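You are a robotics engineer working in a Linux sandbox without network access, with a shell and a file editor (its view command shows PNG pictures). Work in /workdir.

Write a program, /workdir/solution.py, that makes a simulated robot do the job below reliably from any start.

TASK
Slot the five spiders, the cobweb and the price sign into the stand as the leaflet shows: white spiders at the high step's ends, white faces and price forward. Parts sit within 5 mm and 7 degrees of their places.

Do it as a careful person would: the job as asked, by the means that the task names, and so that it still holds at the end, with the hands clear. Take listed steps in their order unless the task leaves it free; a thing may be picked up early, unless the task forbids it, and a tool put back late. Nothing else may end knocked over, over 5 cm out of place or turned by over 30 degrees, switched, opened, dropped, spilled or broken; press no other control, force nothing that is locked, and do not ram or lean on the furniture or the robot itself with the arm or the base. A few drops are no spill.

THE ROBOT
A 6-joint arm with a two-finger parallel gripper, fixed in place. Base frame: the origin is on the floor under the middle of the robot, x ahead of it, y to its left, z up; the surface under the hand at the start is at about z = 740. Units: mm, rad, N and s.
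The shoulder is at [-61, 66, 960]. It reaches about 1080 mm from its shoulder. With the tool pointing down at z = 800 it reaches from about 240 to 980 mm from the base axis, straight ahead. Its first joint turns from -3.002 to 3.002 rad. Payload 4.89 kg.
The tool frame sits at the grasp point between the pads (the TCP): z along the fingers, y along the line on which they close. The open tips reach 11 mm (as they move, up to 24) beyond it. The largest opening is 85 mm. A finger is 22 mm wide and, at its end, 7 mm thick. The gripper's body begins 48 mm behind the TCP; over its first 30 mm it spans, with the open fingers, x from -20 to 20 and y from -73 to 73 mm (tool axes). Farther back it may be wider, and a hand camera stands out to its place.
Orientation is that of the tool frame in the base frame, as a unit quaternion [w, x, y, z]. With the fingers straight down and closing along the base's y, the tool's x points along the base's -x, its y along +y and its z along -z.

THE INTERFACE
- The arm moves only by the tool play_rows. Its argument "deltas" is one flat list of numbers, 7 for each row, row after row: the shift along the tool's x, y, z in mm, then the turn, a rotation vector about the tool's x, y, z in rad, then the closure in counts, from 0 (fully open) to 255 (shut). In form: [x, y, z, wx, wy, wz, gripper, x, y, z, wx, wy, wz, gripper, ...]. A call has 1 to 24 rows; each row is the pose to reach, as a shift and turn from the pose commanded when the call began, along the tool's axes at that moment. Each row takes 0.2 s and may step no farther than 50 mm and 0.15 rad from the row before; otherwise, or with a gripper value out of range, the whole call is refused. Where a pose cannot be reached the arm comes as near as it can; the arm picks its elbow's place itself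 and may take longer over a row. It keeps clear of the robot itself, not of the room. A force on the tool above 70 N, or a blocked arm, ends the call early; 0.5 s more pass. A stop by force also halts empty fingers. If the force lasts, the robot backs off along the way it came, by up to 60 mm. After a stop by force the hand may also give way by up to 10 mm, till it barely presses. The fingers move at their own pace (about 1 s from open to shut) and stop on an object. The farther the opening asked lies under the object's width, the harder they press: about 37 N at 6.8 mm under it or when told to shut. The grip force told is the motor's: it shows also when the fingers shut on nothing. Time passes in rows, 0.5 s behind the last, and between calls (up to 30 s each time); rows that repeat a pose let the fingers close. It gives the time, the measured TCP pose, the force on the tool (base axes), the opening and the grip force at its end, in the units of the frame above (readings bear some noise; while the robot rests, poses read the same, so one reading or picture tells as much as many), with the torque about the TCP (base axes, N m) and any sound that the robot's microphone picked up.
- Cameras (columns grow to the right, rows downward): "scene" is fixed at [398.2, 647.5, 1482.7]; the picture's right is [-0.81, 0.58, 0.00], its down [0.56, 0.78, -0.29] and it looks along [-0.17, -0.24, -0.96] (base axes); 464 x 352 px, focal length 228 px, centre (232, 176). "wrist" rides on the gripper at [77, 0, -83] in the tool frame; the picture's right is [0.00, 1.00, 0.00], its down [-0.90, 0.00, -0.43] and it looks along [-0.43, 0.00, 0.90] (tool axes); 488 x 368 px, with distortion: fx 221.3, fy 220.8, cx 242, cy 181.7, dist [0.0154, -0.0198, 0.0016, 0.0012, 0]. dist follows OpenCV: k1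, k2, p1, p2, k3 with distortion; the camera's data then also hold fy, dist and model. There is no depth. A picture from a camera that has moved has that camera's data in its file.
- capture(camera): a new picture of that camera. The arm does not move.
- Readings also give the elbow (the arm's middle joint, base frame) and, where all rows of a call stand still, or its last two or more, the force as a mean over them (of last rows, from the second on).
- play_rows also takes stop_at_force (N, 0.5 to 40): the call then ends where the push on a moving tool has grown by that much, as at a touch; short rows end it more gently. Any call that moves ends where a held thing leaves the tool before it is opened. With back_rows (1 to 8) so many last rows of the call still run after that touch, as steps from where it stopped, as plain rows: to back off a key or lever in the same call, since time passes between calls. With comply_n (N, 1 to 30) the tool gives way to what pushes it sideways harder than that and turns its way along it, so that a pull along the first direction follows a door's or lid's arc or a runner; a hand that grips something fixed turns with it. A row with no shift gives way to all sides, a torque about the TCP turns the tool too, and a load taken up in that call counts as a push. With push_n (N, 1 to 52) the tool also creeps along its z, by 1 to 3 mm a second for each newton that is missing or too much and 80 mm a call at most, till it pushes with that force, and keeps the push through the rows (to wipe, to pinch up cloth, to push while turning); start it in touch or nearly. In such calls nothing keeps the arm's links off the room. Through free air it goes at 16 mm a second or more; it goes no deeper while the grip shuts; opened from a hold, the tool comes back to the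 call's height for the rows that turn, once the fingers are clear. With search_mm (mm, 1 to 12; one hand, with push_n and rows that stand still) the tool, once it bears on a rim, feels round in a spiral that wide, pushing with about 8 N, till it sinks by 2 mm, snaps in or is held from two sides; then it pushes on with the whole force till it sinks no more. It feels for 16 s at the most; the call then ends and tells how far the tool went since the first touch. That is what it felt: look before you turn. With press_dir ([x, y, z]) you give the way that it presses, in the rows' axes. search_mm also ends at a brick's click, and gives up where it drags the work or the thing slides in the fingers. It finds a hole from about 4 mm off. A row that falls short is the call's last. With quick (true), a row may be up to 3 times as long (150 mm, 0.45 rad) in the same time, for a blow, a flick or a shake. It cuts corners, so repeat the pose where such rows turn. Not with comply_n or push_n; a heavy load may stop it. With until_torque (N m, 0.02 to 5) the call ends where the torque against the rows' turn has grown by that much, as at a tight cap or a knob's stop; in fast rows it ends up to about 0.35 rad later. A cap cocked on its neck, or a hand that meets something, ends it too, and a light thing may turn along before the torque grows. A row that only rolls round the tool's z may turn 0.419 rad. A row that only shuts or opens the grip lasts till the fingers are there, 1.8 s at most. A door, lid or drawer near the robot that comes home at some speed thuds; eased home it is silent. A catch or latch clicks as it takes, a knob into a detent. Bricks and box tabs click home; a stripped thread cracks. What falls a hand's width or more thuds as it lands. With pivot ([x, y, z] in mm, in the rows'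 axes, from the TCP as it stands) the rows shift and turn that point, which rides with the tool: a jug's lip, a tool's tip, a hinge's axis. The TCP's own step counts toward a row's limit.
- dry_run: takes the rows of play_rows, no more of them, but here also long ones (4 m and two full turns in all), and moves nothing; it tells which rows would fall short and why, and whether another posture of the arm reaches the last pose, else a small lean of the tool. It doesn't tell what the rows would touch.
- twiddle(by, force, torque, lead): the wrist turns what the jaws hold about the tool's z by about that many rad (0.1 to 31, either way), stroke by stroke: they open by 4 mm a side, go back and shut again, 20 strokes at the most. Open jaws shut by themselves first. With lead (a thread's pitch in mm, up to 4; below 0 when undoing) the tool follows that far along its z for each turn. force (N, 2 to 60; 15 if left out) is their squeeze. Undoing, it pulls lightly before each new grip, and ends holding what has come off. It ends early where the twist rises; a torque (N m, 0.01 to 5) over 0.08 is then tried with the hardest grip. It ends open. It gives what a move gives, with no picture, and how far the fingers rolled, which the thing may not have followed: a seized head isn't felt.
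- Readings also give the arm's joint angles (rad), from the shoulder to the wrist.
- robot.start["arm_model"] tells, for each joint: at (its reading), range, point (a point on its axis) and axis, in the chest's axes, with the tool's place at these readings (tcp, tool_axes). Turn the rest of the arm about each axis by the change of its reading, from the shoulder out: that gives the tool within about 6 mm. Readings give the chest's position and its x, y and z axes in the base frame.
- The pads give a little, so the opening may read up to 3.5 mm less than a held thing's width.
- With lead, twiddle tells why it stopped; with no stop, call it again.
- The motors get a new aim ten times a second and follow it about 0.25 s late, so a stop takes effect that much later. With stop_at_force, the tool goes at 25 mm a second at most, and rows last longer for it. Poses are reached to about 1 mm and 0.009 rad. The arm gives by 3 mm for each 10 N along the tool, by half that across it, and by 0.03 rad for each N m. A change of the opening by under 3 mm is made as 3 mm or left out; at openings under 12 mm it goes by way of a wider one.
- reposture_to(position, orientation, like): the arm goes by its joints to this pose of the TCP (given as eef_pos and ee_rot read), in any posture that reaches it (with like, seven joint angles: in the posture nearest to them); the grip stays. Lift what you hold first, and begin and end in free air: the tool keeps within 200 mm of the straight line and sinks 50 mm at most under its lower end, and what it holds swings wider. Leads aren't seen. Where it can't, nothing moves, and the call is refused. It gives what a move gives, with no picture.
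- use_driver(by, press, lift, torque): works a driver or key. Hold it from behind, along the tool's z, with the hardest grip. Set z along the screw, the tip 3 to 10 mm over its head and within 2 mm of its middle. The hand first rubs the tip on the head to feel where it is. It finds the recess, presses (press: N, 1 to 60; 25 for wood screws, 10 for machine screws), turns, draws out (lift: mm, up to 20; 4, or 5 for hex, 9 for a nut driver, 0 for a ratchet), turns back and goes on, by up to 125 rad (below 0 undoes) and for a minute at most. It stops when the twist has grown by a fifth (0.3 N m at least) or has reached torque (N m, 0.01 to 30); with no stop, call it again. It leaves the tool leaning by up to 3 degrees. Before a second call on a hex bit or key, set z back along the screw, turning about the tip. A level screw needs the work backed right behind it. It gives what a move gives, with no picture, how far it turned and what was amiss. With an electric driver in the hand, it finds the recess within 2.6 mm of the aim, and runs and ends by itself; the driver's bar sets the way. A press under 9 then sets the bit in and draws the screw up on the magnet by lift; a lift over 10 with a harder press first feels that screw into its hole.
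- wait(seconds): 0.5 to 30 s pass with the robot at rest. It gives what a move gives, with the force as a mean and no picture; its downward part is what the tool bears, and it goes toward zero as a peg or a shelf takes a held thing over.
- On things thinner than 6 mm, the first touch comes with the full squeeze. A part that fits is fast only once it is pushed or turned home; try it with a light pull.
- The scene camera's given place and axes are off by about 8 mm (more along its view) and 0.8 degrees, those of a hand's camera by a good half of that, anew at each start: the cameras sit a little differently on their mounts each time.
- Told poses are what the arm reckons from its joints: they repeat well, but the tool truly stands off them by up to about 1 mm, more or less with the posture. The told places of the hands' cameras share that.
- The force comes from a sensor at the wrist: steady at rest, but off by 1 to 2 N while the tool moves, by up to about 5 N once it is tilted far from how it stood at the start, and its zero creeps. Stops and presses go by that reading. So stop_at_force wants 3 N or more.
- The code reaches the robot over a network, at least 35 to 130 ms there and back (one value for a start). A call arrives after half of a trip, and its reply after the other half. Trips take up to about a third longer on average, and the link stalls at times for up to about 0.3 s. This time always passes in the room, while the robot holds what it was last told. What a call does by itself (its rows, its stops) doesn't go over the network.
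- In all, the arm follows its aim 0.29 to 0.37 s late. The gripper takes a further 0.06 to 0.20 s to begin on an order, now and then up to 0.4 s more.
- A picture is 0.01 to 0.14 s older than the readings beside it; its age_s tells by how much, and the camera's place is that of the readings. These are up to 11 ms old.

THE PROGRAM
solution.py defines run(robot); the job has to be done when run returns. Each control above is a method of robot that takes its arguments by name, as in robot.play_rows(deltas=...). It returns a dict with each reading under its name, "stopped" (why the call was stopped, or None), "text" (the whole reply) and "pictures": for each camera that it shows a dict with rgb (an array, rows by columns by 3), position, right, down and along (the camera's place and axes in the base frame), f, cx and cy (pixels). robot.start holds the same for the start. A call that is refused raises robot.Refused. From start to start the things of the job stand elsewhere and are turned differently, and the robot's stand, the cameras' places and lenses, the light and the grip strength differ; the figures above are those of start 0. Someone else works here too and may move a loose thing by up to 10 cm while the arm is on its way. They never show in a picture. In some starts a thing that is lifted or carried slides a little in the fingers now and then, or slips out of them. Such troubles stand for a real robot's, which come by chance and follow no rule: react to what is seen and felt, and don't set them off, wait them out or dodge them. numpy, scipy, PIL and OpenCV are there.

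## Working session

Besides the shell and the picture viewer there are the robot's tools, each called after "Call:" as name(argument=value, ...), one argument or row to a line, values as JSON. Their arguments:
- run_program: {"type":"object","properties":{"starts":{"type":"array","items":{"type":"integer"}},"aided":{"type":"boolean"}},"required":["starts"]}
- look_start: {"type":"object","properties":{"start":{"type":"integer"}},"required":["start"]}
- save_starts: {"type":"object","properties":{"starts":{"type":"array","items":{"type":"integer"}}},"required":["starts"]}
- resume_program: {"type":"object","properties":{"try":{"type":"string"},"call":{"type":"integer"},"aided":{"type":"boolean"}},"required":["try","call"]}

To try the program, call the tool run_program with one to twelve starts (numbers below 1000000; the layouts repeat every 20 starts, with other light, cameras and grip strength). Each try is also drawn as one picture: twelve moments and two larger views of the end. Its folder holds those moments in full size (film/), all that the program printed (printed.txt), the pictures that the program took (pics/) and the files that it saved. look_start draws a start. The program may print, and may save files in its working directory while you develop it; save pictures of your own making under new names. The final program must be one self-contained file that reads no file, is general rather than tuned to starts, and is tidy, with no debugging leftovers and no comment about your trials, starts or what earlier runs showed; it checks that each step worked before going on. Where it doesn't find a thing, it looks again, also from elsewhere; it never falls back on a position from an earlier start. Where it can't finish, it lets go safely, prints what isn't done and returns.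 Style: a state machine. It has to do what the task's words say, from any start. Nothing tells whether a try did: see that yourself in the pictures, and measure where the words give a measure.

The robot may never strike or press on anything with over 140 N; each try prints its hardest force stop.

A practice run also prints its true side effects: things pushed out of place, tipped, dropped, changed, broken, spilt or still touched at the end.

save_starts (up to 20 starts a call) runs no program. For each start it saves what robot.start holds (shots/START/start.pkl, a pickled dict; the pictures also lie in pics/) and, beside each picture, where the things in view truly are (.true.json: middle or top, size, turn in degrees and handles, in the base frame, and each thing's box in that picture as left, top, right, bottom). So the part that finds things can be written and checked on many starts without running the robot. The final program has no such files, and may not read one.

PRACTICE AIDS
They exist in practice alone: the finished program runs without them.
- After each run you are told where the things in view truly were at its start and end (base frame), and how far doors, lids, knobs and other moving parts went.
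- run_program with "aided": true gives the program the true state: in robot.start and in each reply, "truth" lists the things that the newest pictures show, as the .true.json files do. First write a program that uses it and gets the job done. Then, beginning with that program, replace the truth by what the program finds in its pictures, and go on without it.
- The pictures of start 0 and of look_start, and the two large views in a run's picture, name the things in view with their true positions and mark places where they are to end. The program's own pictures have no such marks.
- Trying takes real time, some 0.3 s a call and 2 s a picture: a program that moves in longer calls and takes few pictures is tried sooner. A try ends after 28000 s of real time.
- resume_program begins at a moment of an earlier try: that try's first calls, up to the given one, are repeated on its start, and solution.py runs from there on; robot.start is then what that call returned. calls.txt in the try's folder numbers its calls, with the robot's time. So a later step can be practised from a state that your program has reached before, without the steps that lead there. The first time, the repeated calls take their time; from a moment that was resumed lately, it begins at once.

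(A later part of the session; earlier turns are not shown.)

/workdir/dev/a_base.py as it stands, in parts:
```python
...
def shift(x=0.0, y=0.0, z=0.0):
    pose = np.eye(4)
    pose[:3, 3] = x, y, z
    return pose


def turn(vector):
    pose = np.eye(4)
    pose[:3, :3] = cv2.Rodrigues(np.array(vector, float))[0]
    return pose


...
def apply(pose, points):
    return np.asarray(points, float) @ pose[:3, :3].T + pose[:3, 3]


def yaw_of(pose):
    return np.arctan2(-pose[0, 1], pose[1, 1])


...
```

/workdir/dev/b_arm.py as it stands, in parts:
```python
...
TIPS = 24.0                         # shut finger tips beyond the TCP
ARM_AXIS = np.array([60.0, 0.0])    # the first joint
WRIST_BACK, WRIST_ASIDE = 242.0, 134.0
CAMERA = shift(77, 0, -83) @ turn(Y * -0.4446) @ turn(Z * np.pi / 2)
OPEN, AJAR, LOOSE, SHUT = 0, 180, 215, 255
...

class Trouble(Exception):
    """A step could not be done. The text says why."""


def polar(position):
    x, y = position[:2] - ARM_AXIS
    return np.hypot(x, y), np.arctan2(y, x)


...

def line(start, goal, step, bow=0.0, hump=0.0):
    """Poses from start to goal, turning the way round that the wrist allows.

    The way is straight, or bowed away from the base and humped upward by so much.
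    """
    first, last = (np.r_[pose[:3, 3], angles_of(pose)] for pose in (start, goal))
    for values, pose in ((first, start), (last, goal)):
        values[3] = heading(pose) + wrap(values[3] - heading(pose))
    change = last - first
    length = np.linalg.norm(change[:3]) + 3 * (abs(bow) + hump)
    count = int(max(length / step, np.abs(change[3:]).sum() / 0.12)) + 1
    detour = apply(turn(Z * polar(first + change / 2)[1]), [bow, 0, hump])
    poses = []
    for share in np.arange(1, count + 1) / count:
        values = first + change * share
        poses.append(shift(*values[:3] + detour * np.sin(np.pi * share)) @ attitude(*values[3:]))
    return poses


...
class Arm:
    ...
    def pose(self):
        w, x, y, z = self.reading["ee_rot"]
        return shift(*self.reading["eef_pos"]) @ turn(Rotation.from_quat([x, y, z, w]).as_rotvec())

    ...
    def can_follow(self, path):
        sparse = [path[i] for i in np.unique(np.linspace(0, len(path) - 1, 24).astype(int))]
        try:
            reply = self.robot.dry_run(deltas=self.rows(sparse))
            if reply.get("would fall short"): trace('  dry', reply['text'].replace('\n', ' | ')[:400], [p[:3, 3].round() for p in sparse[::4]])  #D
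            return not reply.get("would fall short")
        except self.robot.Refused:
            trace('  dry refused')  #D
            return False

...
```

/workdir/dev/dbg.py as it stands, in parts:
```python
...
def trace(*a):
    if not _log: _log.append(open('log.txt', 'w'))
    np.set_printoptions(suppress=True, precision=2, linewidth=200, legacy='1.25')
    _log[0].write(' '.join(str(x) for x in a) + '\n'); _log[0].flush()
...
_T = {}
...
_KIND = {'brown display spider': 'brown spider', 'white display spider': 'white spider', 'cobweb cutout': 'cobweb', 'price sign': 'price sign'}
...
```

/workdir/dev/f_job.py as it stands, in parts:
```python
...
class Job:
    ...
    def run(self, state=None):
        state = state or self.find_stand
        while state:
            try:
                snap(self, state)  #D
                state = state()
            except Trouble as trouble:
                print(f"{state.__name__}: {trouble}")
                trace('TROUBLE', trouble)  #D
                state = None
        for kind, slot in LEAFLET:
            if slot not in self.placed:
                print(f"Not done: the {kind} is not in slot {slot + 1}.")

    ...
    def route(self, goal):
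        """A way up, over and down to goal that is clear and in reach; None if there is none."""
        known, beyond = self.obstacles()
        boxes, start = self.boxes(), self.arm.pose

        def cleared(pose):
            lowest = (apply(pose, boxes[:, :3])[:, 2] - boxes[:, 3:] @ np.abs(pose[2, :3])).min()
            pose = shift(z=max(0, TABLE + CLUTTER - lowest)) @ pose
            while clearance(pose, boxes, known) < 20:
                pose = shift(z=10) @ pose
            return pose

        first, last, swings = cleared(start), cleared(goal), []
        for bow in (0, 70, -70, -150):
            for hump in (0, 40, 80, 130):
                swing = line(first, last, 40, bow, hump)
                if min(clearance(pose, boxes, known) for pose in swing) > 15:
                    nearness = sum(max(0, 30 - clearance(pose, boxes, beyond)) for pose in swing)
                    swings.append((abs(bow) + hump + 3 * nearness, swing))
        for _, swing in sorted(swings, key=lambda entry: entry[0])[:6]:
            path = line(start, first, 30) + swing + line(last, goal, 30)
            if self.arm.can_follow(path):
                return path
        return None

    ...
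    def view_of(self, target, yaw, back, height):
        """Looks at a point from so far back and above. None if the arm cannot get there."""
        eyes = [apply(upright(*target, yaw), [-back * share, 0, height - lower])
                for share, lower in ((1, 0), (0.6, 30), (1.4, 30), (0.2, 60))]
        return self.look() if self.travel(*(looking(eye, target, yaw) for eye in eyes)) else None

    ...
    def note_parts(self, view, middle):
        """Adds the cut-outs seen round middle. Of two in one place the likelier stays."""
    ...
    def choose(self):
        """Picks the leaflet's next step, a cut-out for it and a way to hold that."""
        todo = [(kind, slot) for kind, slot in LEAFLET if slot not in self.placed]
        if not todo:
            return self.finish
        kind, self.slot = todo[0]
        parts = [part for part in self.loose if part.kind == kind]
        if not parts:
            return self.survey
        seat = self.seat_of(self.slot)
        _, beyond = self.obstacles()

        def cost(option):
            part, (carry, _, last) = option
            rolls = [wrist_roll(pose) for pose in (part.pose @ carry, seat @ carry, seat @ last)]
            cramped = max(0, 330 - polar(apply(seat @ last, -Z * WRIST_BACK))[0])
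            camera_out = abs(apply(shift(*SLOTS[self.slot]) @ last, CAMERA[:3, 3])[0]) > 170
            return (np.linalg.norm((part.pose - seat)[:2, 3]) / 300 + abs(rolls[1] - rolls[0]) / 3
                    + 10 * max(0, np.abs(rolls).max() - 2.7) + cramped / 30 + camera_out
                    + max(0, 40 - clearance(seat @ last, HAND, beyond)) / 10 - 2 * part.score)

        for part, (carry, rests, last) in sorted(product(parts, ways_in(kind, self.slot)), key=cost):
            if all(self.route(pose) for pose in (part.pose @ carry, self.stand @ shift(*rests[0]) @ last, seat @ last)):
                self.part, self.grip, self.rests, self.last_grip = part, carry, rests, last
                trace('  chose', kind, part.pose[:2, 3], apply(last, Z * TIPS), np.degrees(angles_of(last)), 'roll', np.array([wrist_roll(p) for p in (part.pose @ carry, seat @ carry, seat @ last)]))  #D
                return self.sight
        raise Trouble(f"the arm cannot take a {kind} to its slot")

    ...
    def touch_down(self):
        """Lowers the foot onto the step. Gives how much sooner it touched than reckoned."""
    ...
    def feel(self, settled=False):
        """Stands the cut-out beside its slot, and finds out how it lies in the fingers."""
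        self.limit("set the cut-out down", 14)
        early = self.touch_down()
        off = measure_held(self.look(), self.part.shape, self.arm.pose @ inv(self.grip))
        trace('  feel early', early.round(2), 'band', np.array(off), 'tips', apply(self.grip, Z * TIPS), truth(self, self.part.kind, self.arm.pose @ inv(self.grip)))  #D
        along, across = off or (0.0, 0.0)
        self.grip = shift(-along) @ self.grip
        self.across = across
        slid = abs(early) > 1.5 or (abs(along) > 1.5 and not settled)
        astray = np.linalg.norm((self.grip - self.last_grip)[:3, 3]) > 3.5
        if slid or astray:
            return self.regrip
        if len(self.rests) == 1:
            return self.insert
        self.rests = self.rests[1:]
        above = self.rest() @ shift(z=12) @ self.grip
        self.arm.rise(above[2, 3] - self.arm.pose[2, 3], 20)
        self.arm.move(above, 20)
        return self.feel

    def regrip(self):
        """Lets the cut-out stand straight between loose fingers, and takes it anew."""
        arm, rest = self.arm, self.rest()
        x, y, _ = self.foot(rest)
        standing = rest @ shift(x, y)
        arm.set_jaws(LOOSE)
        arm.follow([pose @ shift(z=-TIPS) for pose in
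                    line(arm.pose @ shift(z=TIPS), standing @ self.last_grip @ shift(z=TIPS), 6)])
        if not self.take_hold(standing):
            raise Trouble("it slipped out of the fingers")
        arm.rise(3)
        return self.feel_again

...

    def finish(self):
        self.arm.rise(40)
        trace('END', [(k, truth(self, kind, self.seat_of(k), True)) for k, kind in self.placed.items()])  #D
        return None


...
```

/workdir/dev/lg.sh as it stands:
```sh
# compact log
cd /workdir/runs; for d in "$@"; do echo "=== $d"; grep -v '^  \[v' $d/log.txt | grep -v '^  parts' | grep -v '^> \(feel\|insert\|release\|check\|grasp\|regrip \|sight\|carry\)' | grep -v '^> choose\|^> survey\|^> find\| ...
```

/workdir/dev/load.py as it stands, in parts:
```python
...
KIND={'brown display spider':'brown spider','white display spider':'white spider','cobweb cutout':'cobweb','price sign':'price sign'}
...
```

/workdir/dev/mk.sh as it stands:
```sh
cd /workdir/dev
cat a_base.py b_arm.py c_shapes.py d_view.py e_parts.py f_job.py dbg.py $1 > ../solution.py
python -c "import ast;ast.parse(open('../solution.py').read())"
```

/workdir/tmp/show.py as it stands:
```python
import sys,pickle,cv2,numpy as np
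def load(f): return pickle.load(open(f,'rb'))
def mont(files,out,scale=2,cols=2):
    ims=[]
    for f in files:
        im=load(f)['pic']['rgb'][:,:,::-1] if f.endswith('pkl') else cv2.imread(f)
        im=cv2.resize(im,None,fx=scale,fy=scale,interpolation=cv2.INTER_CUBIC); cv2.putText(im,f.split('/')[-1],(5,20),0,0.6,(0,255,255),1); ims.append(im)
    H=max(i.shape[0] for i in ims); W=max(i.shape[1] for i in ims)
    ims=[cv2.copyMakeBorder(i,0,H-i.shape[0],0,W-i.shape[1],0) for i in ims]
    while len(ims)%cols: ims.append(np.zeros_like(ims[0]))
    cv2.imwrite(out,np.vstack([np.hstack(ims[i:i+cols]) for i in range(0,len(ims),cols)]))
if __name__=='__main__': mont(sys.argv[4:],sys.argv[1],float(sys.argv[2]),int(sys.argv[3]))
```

```bash
cd /workdir; W=170 sh dev/lg.sh 020_start0 020_start2 020_start3 020_start6 | grep -v 'sight\|^ stand\|^cal'
```

```text
=== 020_start0
 chose cobweb [ 92.67 750.62] [ 0. 0. 108.] [180. -0. 0.] roll [-1.09 1.81 1.81]
 feel early -0.3 band [-0.28 1.8 ] tips [ 0.02 0. 108.11] T [ 0.3 0.1 -0.4] yaw 0.1 
 peck [0. 0.] [-0.38 -0.63 -2.2 ] [-0.19 0.25 -0.2 ]
 push [ -0.47 -0.17 -10.1 ] [-1.61 0.48 5. ]
 seated 0 0.46 [ 1.52 -0. 2.01 -0.03 -0.39 -0. ] T [ 0.2 -1.3 -0.6] yaw 0.1 tilt 91 h 165.0
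 chose brown spider [515.47 191.46] [47. 0. 47.] [ -0. -45. 0.] roll [ 1.07 -1.35 -0.82]
 feel early 2.71 band [0.08 0.4 ] tips [ 0.41 0. 41.11] T [-0. 0.2 0.1] yaw 0.1 
 feel early -0.35 band None tips [46.99 0. 46.76] T [-0. -0.6 0.2] yaw 0.3 
 feel early -0.07 band None tips [46.99 0. 46.69] T [ 0.2 -0. 0.1] yaw -0.2 
 peck [-0. 0.] [-0.7 -0.4 -0.47] [-1.19 -0.16 0.6 ]
 peck [0.8 0.2] [ 0.66 -0.05 1.24] [0.14 0.03 0.6 ]
> regrip_beside 1 t 206.3 call 122
 feel early -0.04 band None tips [47.29 0. 47.27] T [ 1.2 -0.1 0.1] yaw -0.1 
 peck [-0. 0.] [-1.07 -0.38 -1.55] [-0.78 -0.08 0.9 ]
 push [ -0.47 -0.15 -10.24] [-2.17 -0.71 2.6 ]
 seated 1 0.89 [-0.49 0. 1.15 -0.22 -0.15 0. ] T [ 0.1 -1. -0.1] yaw 0.1 
 chose white spider [564.17 226.53] [ 0. 0. 38.] [180. -0. 0.] roll [-2.02 1.51 1.51]
 feel early 5.4 band [-0.6 1.63] tips [ 0.22 0. 43.31] T [-1. 0. 0.1] yaw 0.2 
 feel early -0.1 band [0.16 1.4 ] tips [-0.23 0. 37.91] T [-0.4 -0.2 0.1] yaw 0.2 
 peck [-0. 0.] [-0.23 -0.17 -3.7 ] [0.14 0.03 0. ]
 push [ -0.18 -0.25 -10.1 ] [-0.38 1.22 5.4 ]
 seated 2 0.58 [-0.65 0. 0.21 0.12 0.34 0. ] T [-0.5 -0.8 -0.1] yaw 0.1 
 chose white spider [ 54.85 706.48] [ 0. 0. 38.] [-0. -0. 0.] roll [ 2.09 -1.12 -1.12]
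TROUBLE it slipped out of the fingers
=== 020_start2
 chose cobweb [194.8 873.85] [ 0. 0. 108.] [180. -0. 0.] roll [-1.15 -1.66 -1.66]
 dry would fall short: row 4, 5 (row 4: joint 3 at its end (1 is at the shoulder); short by 13.0 mm and 0.0 rad; another posture of the arm reaches the last pose) [array(
 dry would fall short: row 4, 5 (row 4: joint 3 at its end (1 is at the shoulder); short by 13.0 mm and 0.0 rad; another posture of the arm reaches the last pose) [array(
 dry would fall short: row 4, 5 (row 4: joint 3 at its end (1 is at the shoulder); short by 13.0 mm and 0.0 rad; another posture of the arm reaches the last pose) [array(
 dry would fall short: row 4, 5 (row 4: joint 3 at its end (1 is at the shoulder); short by 13.0 mm and 0.0 rad; another posture of the arm reaches the last pose) [array(
 dry would fall short: row 4, 5 (row 4: joint 3 at its end (1 is at the shoulder); short by 13.0 mm and 0.0 rad; another posture of the arm reaches the last pose) [array(
 dry would fall short: row 4, 5 (row 4: joint 3 at its end (1 is at the shoulder); short by 13.0 mm and 0.0 rad; another posture of the arm reaches the last pose) [array(
 dry would fall short: row 4, 5 (row 4: joint 3 at its end (1 is at the shoulder); short by 13.0 mm and 0.0 rad; another posture of the arm reaches the last pose) [array(
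 dry would fall short: row 4, 5 (row 4: joint 3 at its end (1 is at the shoulder); short by 13.0 mm and 0.0 rad; another posture of the arm reaches the last pose) [array(
 dry would fall short: row 4, 5 (row 4: joint 3 at its end (1 is at the shoulder); short by 13.0 mm and 0.0 rad; another posture of the arm reaches the last pose) [array(
 dry would fall short: row 4, 5 (row 4: joint 3 at its end (1 is at the shoulder); short by 13.0 mm and 0.0 rad; another posture of the arm reaches the last pose) [array(
 dry would fall short: row 4, 5 (row 4: joint 3 at its end (1 is at the shoulder); short by 13.0 mm and 0.0 rad; another posture of the arm reaches the last pose) [array(
 dry would fall short: row 4, 5 (row 4: joint 3 at its end (1 is at the shoulder); short by 13.0 mm and 0.0 rad; another posture of the arm reaches the last pose) [array(
 no route [array([ 406.56, 632.56, 1026.11]), array([ 406.56, 632.56, 1006.11])]
TROUBLE the stand is out of reach
=== 020_start3
 chose cobweb [ 99.96 692.19] [ 0. 0. 108.] [-0. -0. 0.] roll [2.04 0.08 0.08]
 feel early 0.2 band [-0.25 -1. ] tips [ -0.33 0. 108.62] T [-0.4 0.6 0.2] yaw -0.1 
 peck [0. 0.] [ 0.81 0.62 -2. ] [ 0.82 0.47 -0.7 ]
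 push [ 0.84 0.3 -9.9 ] [2.13 1.18 2.7 ]
 seated 0 0.42 [-1.43 0. 2.29 -0.64 0.63 -0. ] T [0.8 1. 0. ] yaw 0.3 
 chose brown spider [605.39 237.32] [47. 0. 47.] [ -0. -45. 0.] roll [ 0.92 -0. -0. ]
 feel early 7.2 band [ 0.81 -0.5 ] tips [ 0.19 0. 44.82] T [1.3 0.2 0.7] yaw 0.4 
 feel early -0.17 band None tips [47.39 0. 46.98] T [-1. 0.5 0.7] yaw 0.2 
 feel early -0.22 band None tips [47.39 0. 46.76] T [-0.5 0.5 0.6] yaw 0.3 
 peck [0. 0.] [ 0.08 0.51 -0.29] [ 0.07 -0.07 0. ]
 peck [-0.4 -0.4] [-0.45 -0.66 -0.48] [ 0.22 -0.2 0.6 ]
 peck [ 1.2 -0.2] [ 1.7 0.1 -1.58] [0.35 0.09 0.6 ]
 push [ 2.07 0.43 -2.66] [2.52 0.57 0.3 ]
 peck [ 3. -0.2] [ 2.48 -0.19 -1.99] [-0.1 0.49 0.2 ]
 push [ 2.62 -0.18 -9.92] [-2.46 2.05 4.8 ]
 seated 1 0.85 [-0.23 0. 0.99 -0.37 0.48 -0. ] T [1.6 0.7 0.5] yaw 0.4 
 chose white spider [565.05 192.48] [ 0. 0. 38.] [-0. -0. 0.] roll [0.85 0. 0. ]
TROUBLE it slipped out of the fingers
=== 020_start6
 chose cobweb [290.96 731.15] [ 0. 0. 108.] [180. -0. 0.] roll [-1.49 -1.71 -1.71]
 feel early 0.11 band [-0.08 0.64] tips [ 0.41 0. 108.24] T [ 0. -0.4 0.2] yaw -0.3 
 peck [-0. 0.] [-0.52 0.12 -3.7 ] [ 0.11 -0.63 0.8 ]
 push [ -0.1 0.26 -10.2 ] [-1.2 -0.14 4.8 ]
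 seated 0 0.54 [ 0.52 -0. 1.21 -0.68 -0.03 -0. ] T [-0.6 0.2 0. ] yaw -0.6 
 chose brown spider [747.86 203.28] [37. 0. 46.] [ -0. -60. 0.] roll [0.87 1.43 0.71]
 feel early 0.2 band [0.03 0.56] tips [-0.03 0. 38.53] T [-0.2 0.4 0.7] yaw 0.2 
 feel early -0.04 band None tips [36.81 0. 45.8 ] T [ 0.8 -0.4 0.7] yaw 0.5 
 feel early 0.06 band None tips [36.81 0. 45.86] T [0.6 0.3 0.6] yaw 0.3 
 peck [0. 0.] [-0.09 -0.31 -4.12] [-1.05 -1.34 1.4 ]
 push [-0.26 -0.4 -9.85] [ 0.67 -1.8 6.3 ]
 seated 1 0.88 [ 1.3 -0. -0.78 -0.29 -0.75 -0. ] T [-0.1 -1. 0.5] yaw 0.4 
 chose white spider [259.25 681.48] [ 0. 0. 38.] [180. -0. 0.] roll [-1.48 -1.5 -1.5 ]
TROUBLE it slipped out of the fingers
```

```bash
cd /workdir; for s in 0 3 6; do tail -8 runs/020_start$s/log.txt | cut -c1-200; tail -6 runs/020_start$s/calls.txt; done; ls runs/020_start6/film; python tmp/show.py tmp/a.png 1 3 $(for s in 0 3 6; do ls runs/020_start$s/film/*end* | head -3; done)
```

```text
  chose white spider [ 54.85 706.48] [ 0.  0. 38.] [-0. -0.  0.] roll [ 2.09 -1.12 -1.12]
> sight 3 t 284.2 call 181
  [v028]
  sight 0.73 [-0.18  0.64  0.    0.48 -0.    0.03] T [0.7 0.9 0.1] yaw 0.0 tilt 90 h 99.0
> grasp 3 t 291.3 call 185
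  hold 2.9 31.2 [ 0.    0.43  0.    0.04 -0.   -0.04]
> carry 3 t 300.5 call 189
TROUBLE it slipped out of the fingers
186 292.9 s play_rows
187 297.3 s play_rows
188 298.9 s play_rows
189 300.5 s play_rows
190 300.7 s dry_run
191 302.9 s play_rows
  chose white spider [565.05 192.48] [ 0.  0. 38.] [-0. -0.  0.] roll [0.85 0.   0.  ]
> sight 2 t 173.4 call 125
  [v019]
  sight 0.58 [-0.02  0.82 -0.    0.48  0.   -0.33] T [-0.3  1.4  0.7] yaw 0.3 tilt 90 h 99.0
> grasp 2 t 178.8 call 129
  hold 2.7 28.9 [-0.    0.29  0.   -0.    0.   -0.17]
> carry 2 t 187.4 call 133
TROUBLE it slipped out of the fingers
130 180.2 s play_rows
131 184.5 s play_rows
132 185.9 s play_rows
133 187.4 s play_rows
134 187.6 s dry_run
135 189.6 s play_rows
  chose white spider [259.25 681.48] [ 0.  0. 38.] [180.  -0.   0.] roll [-1.48 -1.5  -1.5 ]
> sight 2 t 209.8 call 124
  [v022]
  sight 0.45 [-0.01  1.27  0.    1.35  0.   -0.45] T [-0.5  0.2  0.7] yaw 0.8 tilt 90 h 99.0
> grasp 2 t 219.6 call 129
  hold 3.1 20.8 [-0.    0.38  0.   -0.22  0.   -0.04]
> carry 2 t 228.9 call 133
TROUBLE it slipped out of the fingers
130 221.3 s play_rows
131 225.7 s play_rows
132 227.3 s play_rows
133 228.9 s play_rows
134 229.1 s dry_run
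135 231.4 s play_rows
00_0s.png
01_18s.png
02_34s.png
03_48s.png
04_67s.png
05_88s.png
06_105s.png
07_127s.png
08_150s.png
09_171s.png
10_203s.png
11_231s.pngls: cannot access 'runs/020_start0/film/*end*': No such file or directory
ls: cannot access 'runs/020_start3/film/*end*': No such file or directory
ls: cannot access 'runs/020_start6/film/*end*': No such file or directory
Traceback (most recent call last):
  File "/workdir/tmp/show.py", line 12, in <module>
    if __name__=='__main__': mont(sys.argv[4:],sys.argv[1],float(sys.argv[2]),int(sys.argv[3]))
                             ~~~~^^^^^^^^^^^^^^^^^^^^^^^^^^^^^^^^^^^^^^^^^^^^^^^^^^^^^^^^^^^^^^
  File "/workdir/tmp/show.py", line 8, in mont
    H=max(i.shape[0] for i in ims); W=max(i.shape[1] for i in ims)
ValueError: max() iterable argument is empty
```

```bash
cd /workdir; python - <<'E'
import cv2,numpy as np
ims=[cv2.imread(f'runs/020_start{s}/film.png')[600:] for s in (0,3,6)]
cv2.imwrite('tmp/a.png',np.vstack(ims))
E
```

```text
(no output)
```

View /workdir/tmp/a.png

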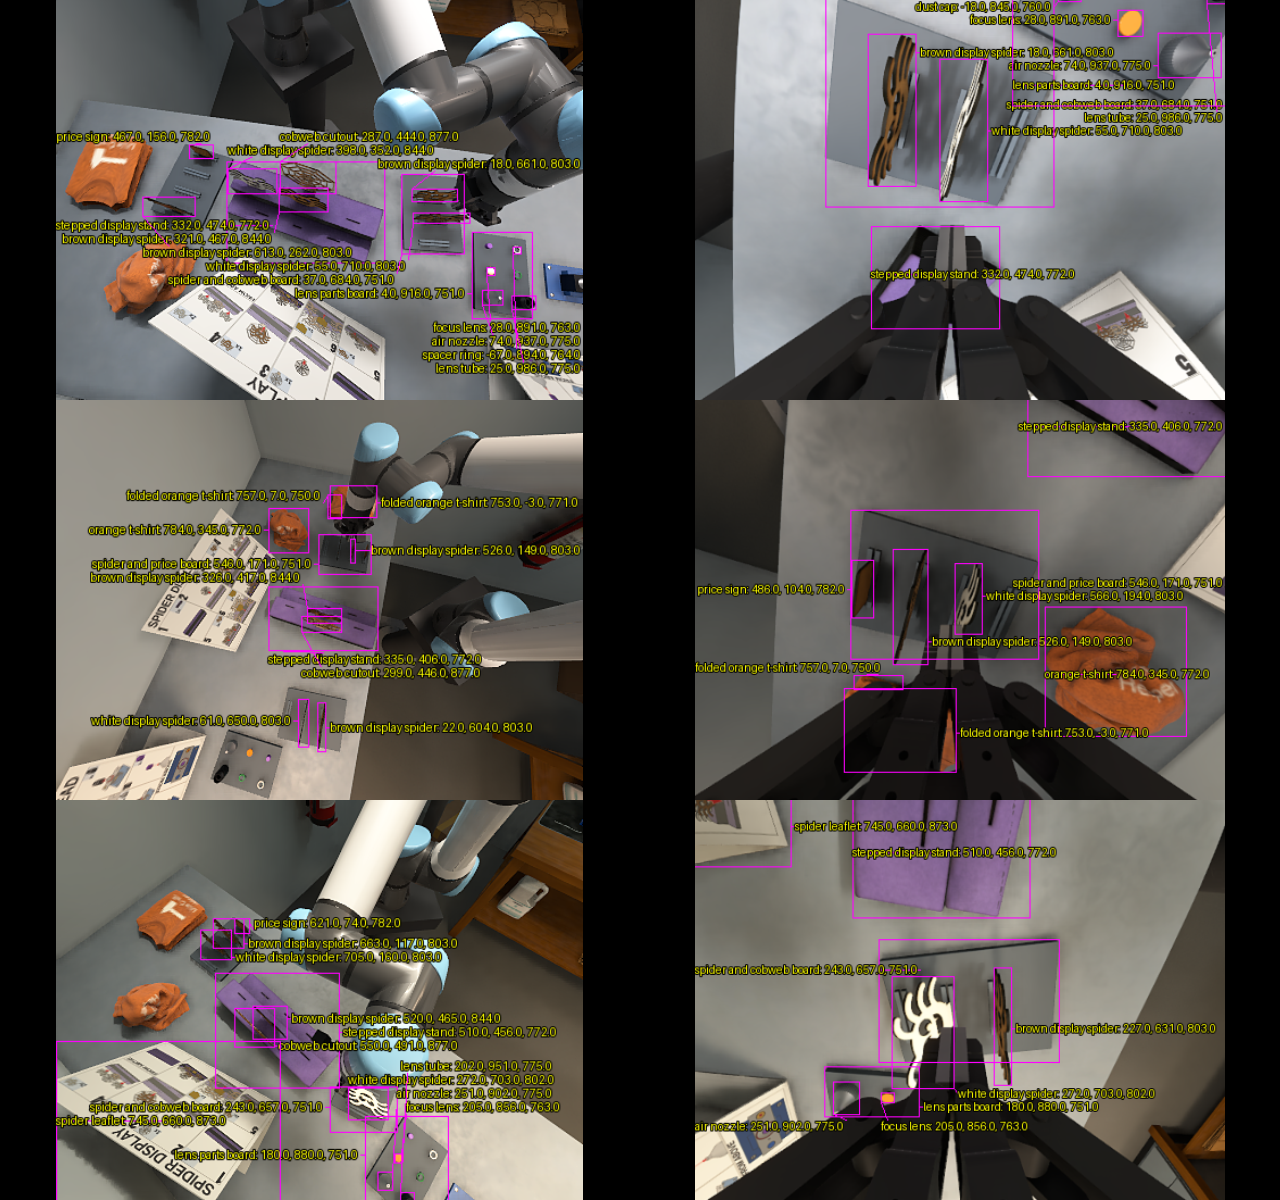

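```bash
cd /workdir; F=$(for r in 019_start1 020_start0 020_start3 020_start6; do grep -B1 'band None' runs/$r/log.txt | grep '\[v' | tr -d ' []' | sed "s#.*#runs/$r/&.pkl#"; done); echo $F; python tmp/show.py tmp/a.png 0.75 4 $F; cd dev; python - <<'E'
exec(open('load.py').read())
lay=pickle.load(open('lay.pkl','rb'))
for s in range(20):
    T=lay[s]; T=T.values() if isinstance(T,dict) else T
    print(s,[(t['name'][:3],round(polar(np.array(t['centre']))[0])) for t in T if t['name'] in KIND or 'stand' in t['name']])
E
```

```text
runs/019_start1/v018.pkl runs/019_start1/v019.pkl runs/019_start1/v032.pkl runs/019_start1/v037.pkl runs/020_start0/v019.pkl runs/020_start0/v020.pkl runs/020_start0/v021.pkl runs/020_start3/v016.pkl runs/020_start3/v017.pkl runs/020_start6/v019.pkl runs/020_start6/v020.pkl
0 [('ste', 546), ('bro', 662), ('bro', 496), ('bro', 613), ('whi', 707), ('whi', 554), ('cob', 752), ('pri', 437)]
1 [('ste', 463), ('bro', 533), ('bro', 542), ('bro', 652), ('whi', 582), ('whi', 597), ('cob', 630), ('pri', 488)]
2 [('ste', 703), ('bro', 788), ('bro', 629), ('bro', 746), ('whi', 837), ('whi', 687), ('cob', 884), ('pri', 572)]
3 [('ste', 490), ('bro', 605), ('bro', 489), ('bro', 596), ('whi', 649), ('whi', 542), ('cob', 694), ('pri', 439)]
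4 [('ste', 560), ('bro', 630), ('bro', 488), ('bro', 604), ('whi', 672), ('whi', 545), ('cob', 715), ('pri', 430)]
5 [('ste', 484), ('bro', 641), ('bro', 437), ('bro', 556), ('whi', 682), ('whi', 496), ('cob', 724), ('pri', 379)]
6 [('ste', 641), ('bro', 653), ('bro', 614), ('bro', 716), ('whi', 709), ('whi', 665), ('cob', 765), ('pri', 566)]
7 [('ste', 614), ('bro', 713), ('bro', 591), ('bro', 701), ('whi', 764), ('whi', 646), ('cob', 816), ('pri', 538)]
8 [('ste', 656), ('bro', 732), ('bro', 608), ('bro', 726), ('whi', 784), ('whi', 667), ('cob', 835), ('pri', 550)]
9 [('ste', 477), ('bro', 631), ('bro', 460), ('bro', 573), ('whi', 668), ('whi', 515), ('cob', 706), ('pri', 405)]
10 [('ste', 449), ('bro', 618), ('bro', 439), ('bro', 531), ('whi', 649), ('whi', 483), ('cob', 683), ('pri', 398)]
11 [('ste', 707), ('bro', 637), ('bro', 706), ('bro', 807), ('whi', 696), ('whi', 756), ('cob', 752), ('pri', 660)]
12 [('ste', 537), ('bro', 653), ('bro', 515), ('bro', 635), ('whi', 694), ('whi', 575), ('cob', 736), ('pri', 455)]
13 [('ste', 571), ('bro', 690), ('bro', 544), ('bro', 661), ('whi', 740), ('whi', 602), ('cob', 788), ('pri', 486)]
14 [('ste', 471), ('bro', 620), ('bro', 488), ('bro', 608), ('whi', 660), ('whi', 547), ('cob', 701), ('pri', 427)]
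15 [('ste', 571), ('bro', 653), ('bro', 617), ('bro', 728), ('whi', 702), ('whi', 672), ('cob', 750), ('pri', 564)]
16 [('ste', 459), ('bro', 608), ('bro', 474), ('bro', 585), ('whi', 649), ('whi', 529), ('cob', 692), ('pri', 420)]
17 [('ste', 599), ('bro', 704), ('bro', 536), ('bro', 653), ('whi', 758), ('whi', 594), ('cob', 809), ('pri', 479)]
18 [('ste', 587), ('bro', 694), ('bro', 559), ('bro', 677), ('whi', 721), ('whi', 618), ('cob', 751), ('pri', 500)]
19 [('ste', 517), ('bro', 646), ('bro', 543), ('bro', 654), ('whi', 689), ('whi', 598), ('cob', 732), ('pri', 488)]
```

View /workdir/tmp/a.png

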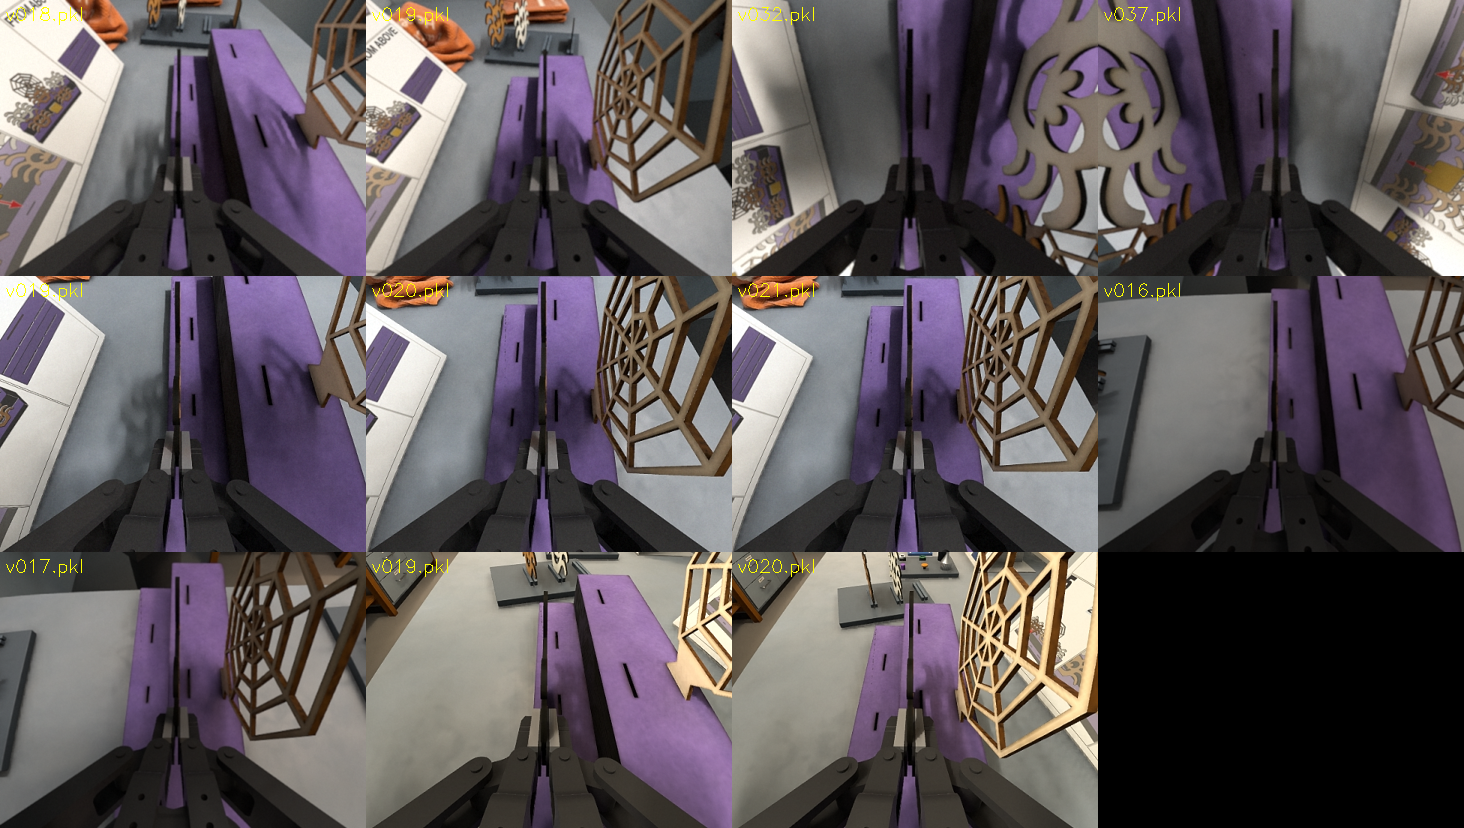

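```bash
cd /workdir/dev; python - <<'E'
s=open('b_arm.py').read()
s=s.replace('''def line(start''','''def within_reach(pose):
    """The pose, drawn toward the base as far as the stretched arm needs it."""
    wrist = apply(pose, -Z * WRIST_BACK)
    radius, bearing = polar(wrist)
    most = np.hypot(np.sqrt(ARM_LENGTH ** 2 - (wrist[2] - SHOULDER_HEIGHT) ** 2) + WRIST_AHEAD, WRIST_ASIDE)
    return shift(*turn(Z * bearing)[:3, 0] * min(0, most - radius)) @ pose


def line(start''')
s=s.replace("WRIST_BACK, WRIST_ASIDE = 242.0, 134.0","SHOULDER_HEIGHT, ARM_LENGTH = 960.0, 805.0\nWRIST_BACK, WRIST_ASIDE, WRIST_AHEAD = 242.0, 134.0, 100.0")
s=s.replace('''class Trouble(Exception):
    """A step could not be done. The text says why."""
''','''class Trouble(Exception):
    """A step could not be done. The text says why."""


class Dropped(Trouble):
    """The fingers lost what they held."""
''')
s=s.replace('raise Trouble("it slipped out of the fingers")','raise Dropped("it slipped out of the fingers")')
s=s.replace("reply['text'].replace('\\n', ' | ')[:400], [p[:3, 3].round() for p in sparse[::4]])","reply['text'].replace('\\n', ' | ')[17:120], sparse[-1][:3, 3].round())")
open('b_arm.py','w').write(s)
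s=open('f_job.py').read()
s=s.replace("swing = line(first, last, 40, bow, hump)","swing = [within_reach(pose) for pose in line(first, last, 40, bow, hump)]")
s=s.replace("path = line(start, first, 30) + swing + line(last, goal, 30)","path = [within_reach(pose) for pose in line(start, first, 30) + swing + line(last, goal, 30)[:-1]] + [goal]")
s=s.replace('''            except Trouble as trouble:
''','''            except Dropped as trouble:
                print(f"{state.__name__}: {trouble}")
                trace('DROP', self.part.kind, self.arm.reading['text'].replace('\\n', ' | ')[:150], self.arm.pose[:3, 3], self.part.pose[:3, 3])  #D
                state = self.dropped
            except Trouble as trouble:
''')
s=s.replace('''    def finish(self):''','''    def dropped(self):
        self.arm.jaws = OPEN
        place = self.part.pose[:3, 3]
        for yaw in (0, 1.2):
            view = self.view_of(place, polar(place)[1] + yaw - 0.2, 140, 330)
            trace('  FELL', [(t['centre'], t['yaw'], t['tilt'], t['foot_top_z']) for t in _T['truth'] if _KIND.get(t['name']) == self.part.kind], 'from', place, np.degrees(yaw_of(self.part.pose)))
            self.note_parts(view, place)
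        return self.choose

    def finish(self):''')
s=s.replace("self.part, self.grip, self.rests, self.last_grip = part, carry, rests, last","self.part, self.grip, self.rests, self.last_grip = part, carry, rests, last\n                self.carry_grip = carry")
s=s.replace('''        if slid or astray:
            return self.regrip
''','''        if slid or astray:
            upright_room = self.slot != 1 or len(self.rests) > 1
            self.next_grip = self.carry_grip if slid and upright_room else self.last_grip
            return self.regrip
''')
s=s.replace("standing @ self.last_grip @ shift(z=TIPS), 6)])","standing @ self.next_grip @ shift(z=TIPS), 6)])")
s=s.replace("        self.touch_down()\n        return self.regrip","        self.touch_down()\n        self.next_grip = self.last_grip\n        return self.regrip")
s=s.replace('raise Trouble("it slipped out of the fingers")','raise Dropped("it slipped out of the fingers")')
open('f_job.py','w').write(s)
E
sh mk.sh
```

```text
(no output)
```

Call:
run_program(
  starts=[2,16,9,10,11,13],
  aided=true,
)

```text
start 2: the program ran to its end; ended at 748 s after 434 calls; force stops 0; side effects: none; picture: runs/021_start2/film.png
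truly, at the start (base frame, mm): stepped display stand middle [395.0, 618.0, 772.0], turned -34.0 degrees; brown display spider middle [116.0, 786.0, 803.0], turned -42.0 degrees; brown display spider middle [605.0, 314.0, 803.0], turned -45.0 degrees; brown display spider middle [690.0, 399.0, 803.0], turned -45.0 degrees; white display spider middle [156.0, 831.0, 803.0], turned -42.0 degrees; white display spider middle [647.0, 357.0, 803.0], turned -45.0 degrees; cobweb cutout middle [194.0, 874.0, 836.0], turned -42.0 degrees; price sign middle [563.0, 272.0, 782.0], turned -45.0 degrees; spider and price board middle [626.0, 336.0, 751.0], turned -45.0 degrees; folded orange t-shirt middle [788.0, 173.0, 771.0], turned -44.0 degrees; folded orange t-shirt middle [792.0, 183.0, 750.0], turned -46.0 degrees
truly, at the end (base frame, mm): stepped display stand middle [395.0, 618.0, 772.0], turned -34.0 degrees; brown display spider middle [403.0, 630.0, 844.0], turned -34.0 degrees; brown display spider middle [605.0, 314.0, 803.0], turned -45.0 degrees; brown display spider middle [690.0, 399.0, 803.0], turned -45.0 degrees; white display spider middle [193.0, 872.0, 763.0], turned -42.0 degrees; white display spider middle [436.0, 536.0, 811.0], turned -38.0 degrees; cobweb cutout middle [424.0, 660.0, 877.0], turned -34.0 degrees; price sign middle [563.0, 272.0, 782.0], turned -45.0 degrees; spider and cobweb board middle [136.0, 809.0, 751.0], turned -42.0 degrees; dust cap middle [53.0, 986.0, 760.0], turned -45.0 degrees; focus lens middle [99.0, 1032.0, 763.0], turned -45.0 degrees; spacer ring middle [4.0, 1036.0, 764.0], turned -45.0 degrees; lens parts board middle [74.0, 1057.0, 751.0], turned -45.0 degrees; air nozzle middle [145.0, 1078.0, 775.0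], turned -45.0 degrees; seal ring middle [50.0, 1082.0, 763.0], turned -45.0 degrees; lens tube middle [95.0, 1128.0, 775.0], turned -45.0 degrees
carry: it slipped out of the fingers
carry: it slipped out of the fingers
survey: too many tries to find the cut-outs
Not done: the white spider is not in slot 3.
Not done: the white spider is not in slot 4.
Not done: the brown spider is not in slot 5.
Not done: the brown spider is not in slot 6.
Not done: the price sign is not in slot 7.

start 16: the program ran to its end; ended at 674 s after 405 calls; force stops 0; side effects: none; picture: runs/021_start16/film.png
truly, at the start (base frame, mm): stepped display stand middle [313.0, 383.0, 772.0], turned -36.0 degrees; brown display spider middle [52.0, 608.0, 803.0], turned -48.0 degrees; brown display spider middle [513.0, 141.0, 803.0], turned -48.0 degrees; brown display spider middle [602.0, 220.0, 803.0], turned -48.0 degrees; white display spider middle [97.0, 648.0, 803.0], turned -48.0 degrees; white display spider middle [557.0, 180.0, 803.0], turned -48.0 degrees; cobweb cutout middle [140.0, 687.0, 836.0], turned -48.0 degrees; price sign middle [468.0, 101.0, 782.0], turned -48.0 degrees; spider leaflet middle [486.0, 591.0, 873.0], turned -53.0 degrees; spider and price board middle [535.0, 160.0, 751.0], turned -48.0 degrees; spider and cobweb board middle [75.0, 628.0, 751.0], turned -48.0 degrees
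truly, at the end (base frame, mm): stepped display stand middle [313.0, 383.0, 772.0], turned -36.0 degrees; brown display spider middle [53.0, 609.0, 803.0], turned -48.0 degrees; brown display spider middle [513.0, 141.0, 803.0], turned -48.0 degrees; brown display spider middle [602.0, 220.0, 803.0], turned -48.0 degrees; white display spider middle [98.0, 649.0, 803.0], turned -48.0 degrees; white display spider middle [557.0, 180.0, 803.0], turned -48.0 degrees; cobweb cutout middle [260.0, 612.0, 741.0], turned -155.0 degrees; price sign middle [468.0, 101.0, 782.0], turned -48.0 degrees; spider and cobweb board middle [75.0, 629.0, 751.0], turned -48.0 degrees; dust cap middle [-18.0, 774.0, 760.0], turned -45.0 degrees; focus lens middle [28.0, 820.0, 763.0], turned -45.0 degrees; air nozzle middle [74.0, 866.0, 775.0], turned -45.0 degrees; lens parts board middle [4.0, 845.0, 751.0], turned -45.0 degrees; spacer ring middle [-67.0, 824.0, 764.0], turned -45.0 degrees; seal ring middle [-21.0, 870.0, 763.0], turned -45.0 degrees; lens tube middle [25.0, 916.0, 775.0], turned -45.0 degrees
carry: it slipped out of the fingers
survey: too many tries to find the cut-outs
Not done: the cobweb is not in slot 1.
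Not done: the brown spider is not in slot 2.
Not done: the white spider is not in slot 3.
Not done: the white spider is not in slot 4.
Not done: the brown spider is not in slot 5.
Not done: the brown spider is not in slot 6.
Not done: the price sign is not in slot 7.

start 9: the program ran to its end; ended at 458 s after 308 calls; force stops 0; side effects: none; picture: runs/021_start9/film.png
truly, at the start (base frame, mm): stepped display stand middle [290.0, 418.0, 772.0], turned -6.0 degrees; brown display spider middle [6.0, 629.0, 803.0], turned -50.0 degrees; brown display spider middle [490.0, 163.0, 803.0], turned -47.0 degrees; brown display spider middle [577.0, 246.0, 803.0], turned -47.0 degrees; white display spider middle [52.0, 668.0, 803.0], turned -50.0 degrees; white display spider middle [533.0, 204.0, 803.0], turned -47.0 degrees; cobweb cutout middle [97.0, 705.0, 836.0], turned -50.0 degrees; price sign middle [446.0, 122.0, 782.0], turned -47.0 degrees; spider and cobweb board middle [29.0, 649.0, 751.0], turned -50.0 degrees
truly, at the end (base frame, mm): stepped display stand middle [290.0, 418.0, 772.0], turned -6.0 degrees; brown display spider middle [390.0, 365.0, 799.0], turned -6.0 degrees; brown display spider middle [292.0, 434.0, 844.0], turned -6.0 degrees; brown display spider middle [181.0, 388.0, 799.0], turned -6.0 degrees; white display spider middle [155.0, 448.0, 844.0], turned -6.0 degrees; white display spider middle [429.0, 417.0, 844.0], turned -6.0 degrees; cobweb cutout middle [295.0, 469.0, 877.0], turned -6.0 degrees; price sign middle [285.0, 377.0, 778.0], turned -6.0 degrees; spider and price board middle [514.0, 186.0, 751.0], turned -47.0 degrees
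the brown spider is not seated

start 10: the program ran to its end; ended at 774 s after 451 calls; force stops 0; side effects: none; picture: runs/021_start10/film.png
truly, at the start (base frame, mm): stepped display stand middle [476.0, 168.0, 772.0], turned -147.0 degrees; brown display spider middle [395.0, 519.0, 803.0], turned -94.0 degrees; brown display spider middle [456.0, -189.0, 803.0], turned -71.0 degrees; brown display spider middle [569.0, -150.0, 803.0], turned -71.0 degrees; white display spider middle [455.0, 515.0, 803.0], turned -94.0 degrees; white display spider middle [512.0, -169.0, 803.0], turned -71.0 degrees; cobweb cutout middle [513.0, 511.0, 836.0], turned -94.0 degrees; price sign middle [399.0, -208.0, 782.0], turned -71.0 degrees; spider leaflet middle [816.0, 175.0, 873.0], turned -95.0 degrees; spider and price board middle [484.0, -179.0, 751.0], turned -71.0 degrees; orange t-shirt middle [748.0, -210.0, 772.0], its own corners (two of the hem, then the upper outer ends) [[669.0, -215.0, 741.0], [741.0, -206.0, 741.0], [797.0, -309.0, 741.0], [693.0, -134.0, 741.0]], the middle of its top edge [832.0, -233.0, 745.0], 21% lying open
truly, at the end (base frame, mm): stepped display stand middle [476.0, 168.0, 772.0], turned -147.0 degrees; brown display spider middle [426.0, 517.0, 798.0], turned -94.0 degrees; brown display spider middle [454.0, -189.0, 803.0], turned -71.0 degrees; brown display spider middle [484.0, 157.0, 844.0], turned -147.0 degrees; white display spider middle [457.0, 515.0, 803.0], turned -94.0 degrees; white display spider middle [483.0, -179.0, 798.0], turned -71.0 degrees; cobweb cutout middle [506.0, 123.0, 877.0], turned -147.0 degrees; spider and cobweb board middle [425.0, 517.0, 751.0], turned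 -94.0 degrees; dust cap middle [535.0, 660.0, 760.0], turned -90.0 degrees; focus lens middle [600.0, 660.0, 763.0], turned -90.0 degrees; spacer ring middle [535.0, 730.0, 764.0], turned -90.0 degrees; air nozzle middle [665.0, 660.0, 775.0], turned -90.0 degrees; lens parts board middle [600.0, 695.0, 751.0], turned -90.0 degrees; seal ring middle [600.0, 730.0, 763.0], turned -90.0 degrees; lens tube middle [665.0, 730.0, 775.0], turned -90.0 degrees
carry: it slipped out of the fingers
carry: it slipped out of the fingers
carry: it slipped out of the fingers
survey: too many tries to find the cut-outs
Not done: the white spider is not in slot 3.
Not done: the white spider is not in slot 4.
Not done: the brown spider is not in slot 5.
Not done: the brown spider is not in slot 6.
Not done: the price sign is not in slot 7.

start 11: the program ran to its end; ended at 482 s after 338 calls; force stops 0; side effects: sp brown0 is still touched; picture: runs/021_start11/film.png
truly, at the start (base frame, mm): stepped display stand middle [561.0, 499.0, 772.0], turned -39.0 degrees; brown display spider middle [212.0, 619.0, 803.0], turned -28.0 degrees; brown display spider middle [742.0, 184.0, 803.0], turned -39.0 degrees; brown display spider middle [818.0, 278.0, 803.0], turned -39.0 degrees; white display spider middle [240.0, 672.0, 803.0], turned -28.0 degrees; white display spider middle [780.0, 231.0, 803.0], turned -39.0 degrees; cobweb cutout middle [267.0, 723.0, 836.0], turned -28.0 degrees; price sign middle [705.0, 138.0, 782.0], turned -39.0 degrees; spider and cobweb board middle [226.0, 645.0, 751.0], turned -28.0 degrees
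truly, at the end (base frame, mm): stepped display stand middle [561.0, 499.0, 772.0], turned -39.0 degrees; brown display spider middle [560.0, 514.0, 859.0], turned -39.0 degrees; brown display spider middle [742.0, 184.0, 803.0], turned -39.0 degrees; brown display spider middle [818.0, 278.0, 803.0], turned -39.0 degrees; white display spider middle [240.0, 671.0, 803.0], turned -29.0 degrees; white display spider middle [780.0, 231.0, 803.0], turned -39.0 degrees; cobweb cutout middle [595.0, 541.0, 877.0], turned -39.0 degrees; price sign middle [705.0, 138.0, 782.0], turned -39.0 degrees; spider leaflet middle [774.0, 677.0, 873.0], turned -63.0 degrees; spider and cobweb board middle [225.0, 645.0, 751.0], turned -29.0 degrees; spider and price board middle [761.0, 208.0, 751.0], turned -39.0 degrees
regrip_beside: too many tries to slot the cut-out in
Not done: the brown spider is not in slot 2.
Not done: the white spider is not in slot 3.
Not done: the white spider is not in slot 4.
Not done: the brown spider is not in slot 5.
Not done: the brown spider is not in slot 6.
Not done: the price sign is not in slot 7.

start 13: the program ran to its end; ended at 436 s after 301 calls; force stops 0; side effects: none; picture: runs/021_start13/film.png
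truly, at the start (base frame, mm): stepped display stand middle [324.0, 506.0, 772.0], turned -40.0 degrees; brown display spider middle [60.0, 690.0, 803.0], turned -36.0 degrees; brown display spider middle [558.0, 220.0, 803.0], turned -52.0 degrees; brown display spider middle [653.0, 293.0, 803.0], turned -52.0 degrees; white display spider middle [96.0, 739.0, 803.0], turned -36.0 degrees; white display spider middle [605.0, 256.0, 803.0], turned -52.0 degrees; cobweb cutout middle [130.0, 785.0, 836.0], turned -36.0 degrees; price sign middle [510.0, 183.0, 782.0], turned -52.0 degrees; spider and cobweb board middle [78.0, 715.0, 751.0], turned -36.0 degrees
truly, at the end (base frame, mm): stepped display stand middle [324.0, 506.0, 772.0], turned -40.0 degrees; brown display spider middle [333.0, 516.0, 844.0], turned -40.0 degrees; brown display spider middle [217.0, 541.0, 799.0], turned -40.0 degrees; brown display spider middle [377.0, 406.0, 799.0], turned -40.0 degrees; white display spider middle [228.0, 605.0, 844.0], turned -40.0 degrees; white display spider middle [438.0, 427.0, 844.0], turned -40.0 degrees; cobweb cutout middle [359.0, 547.0, 877.0], turned -40.0 degrees; price sign middle [296.0, 474.0, 778.0], turned -40.0 degrees; spider and cobweb board middle [78.0, 715.0, 751.0], turned -36.0 degrees; spider leaflet middle [561.0, 702.0, 873.0], turned -36.0 degrees; spider and price board middle [580.0, 237.0, 751.0], turned -53.0 degrees
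```

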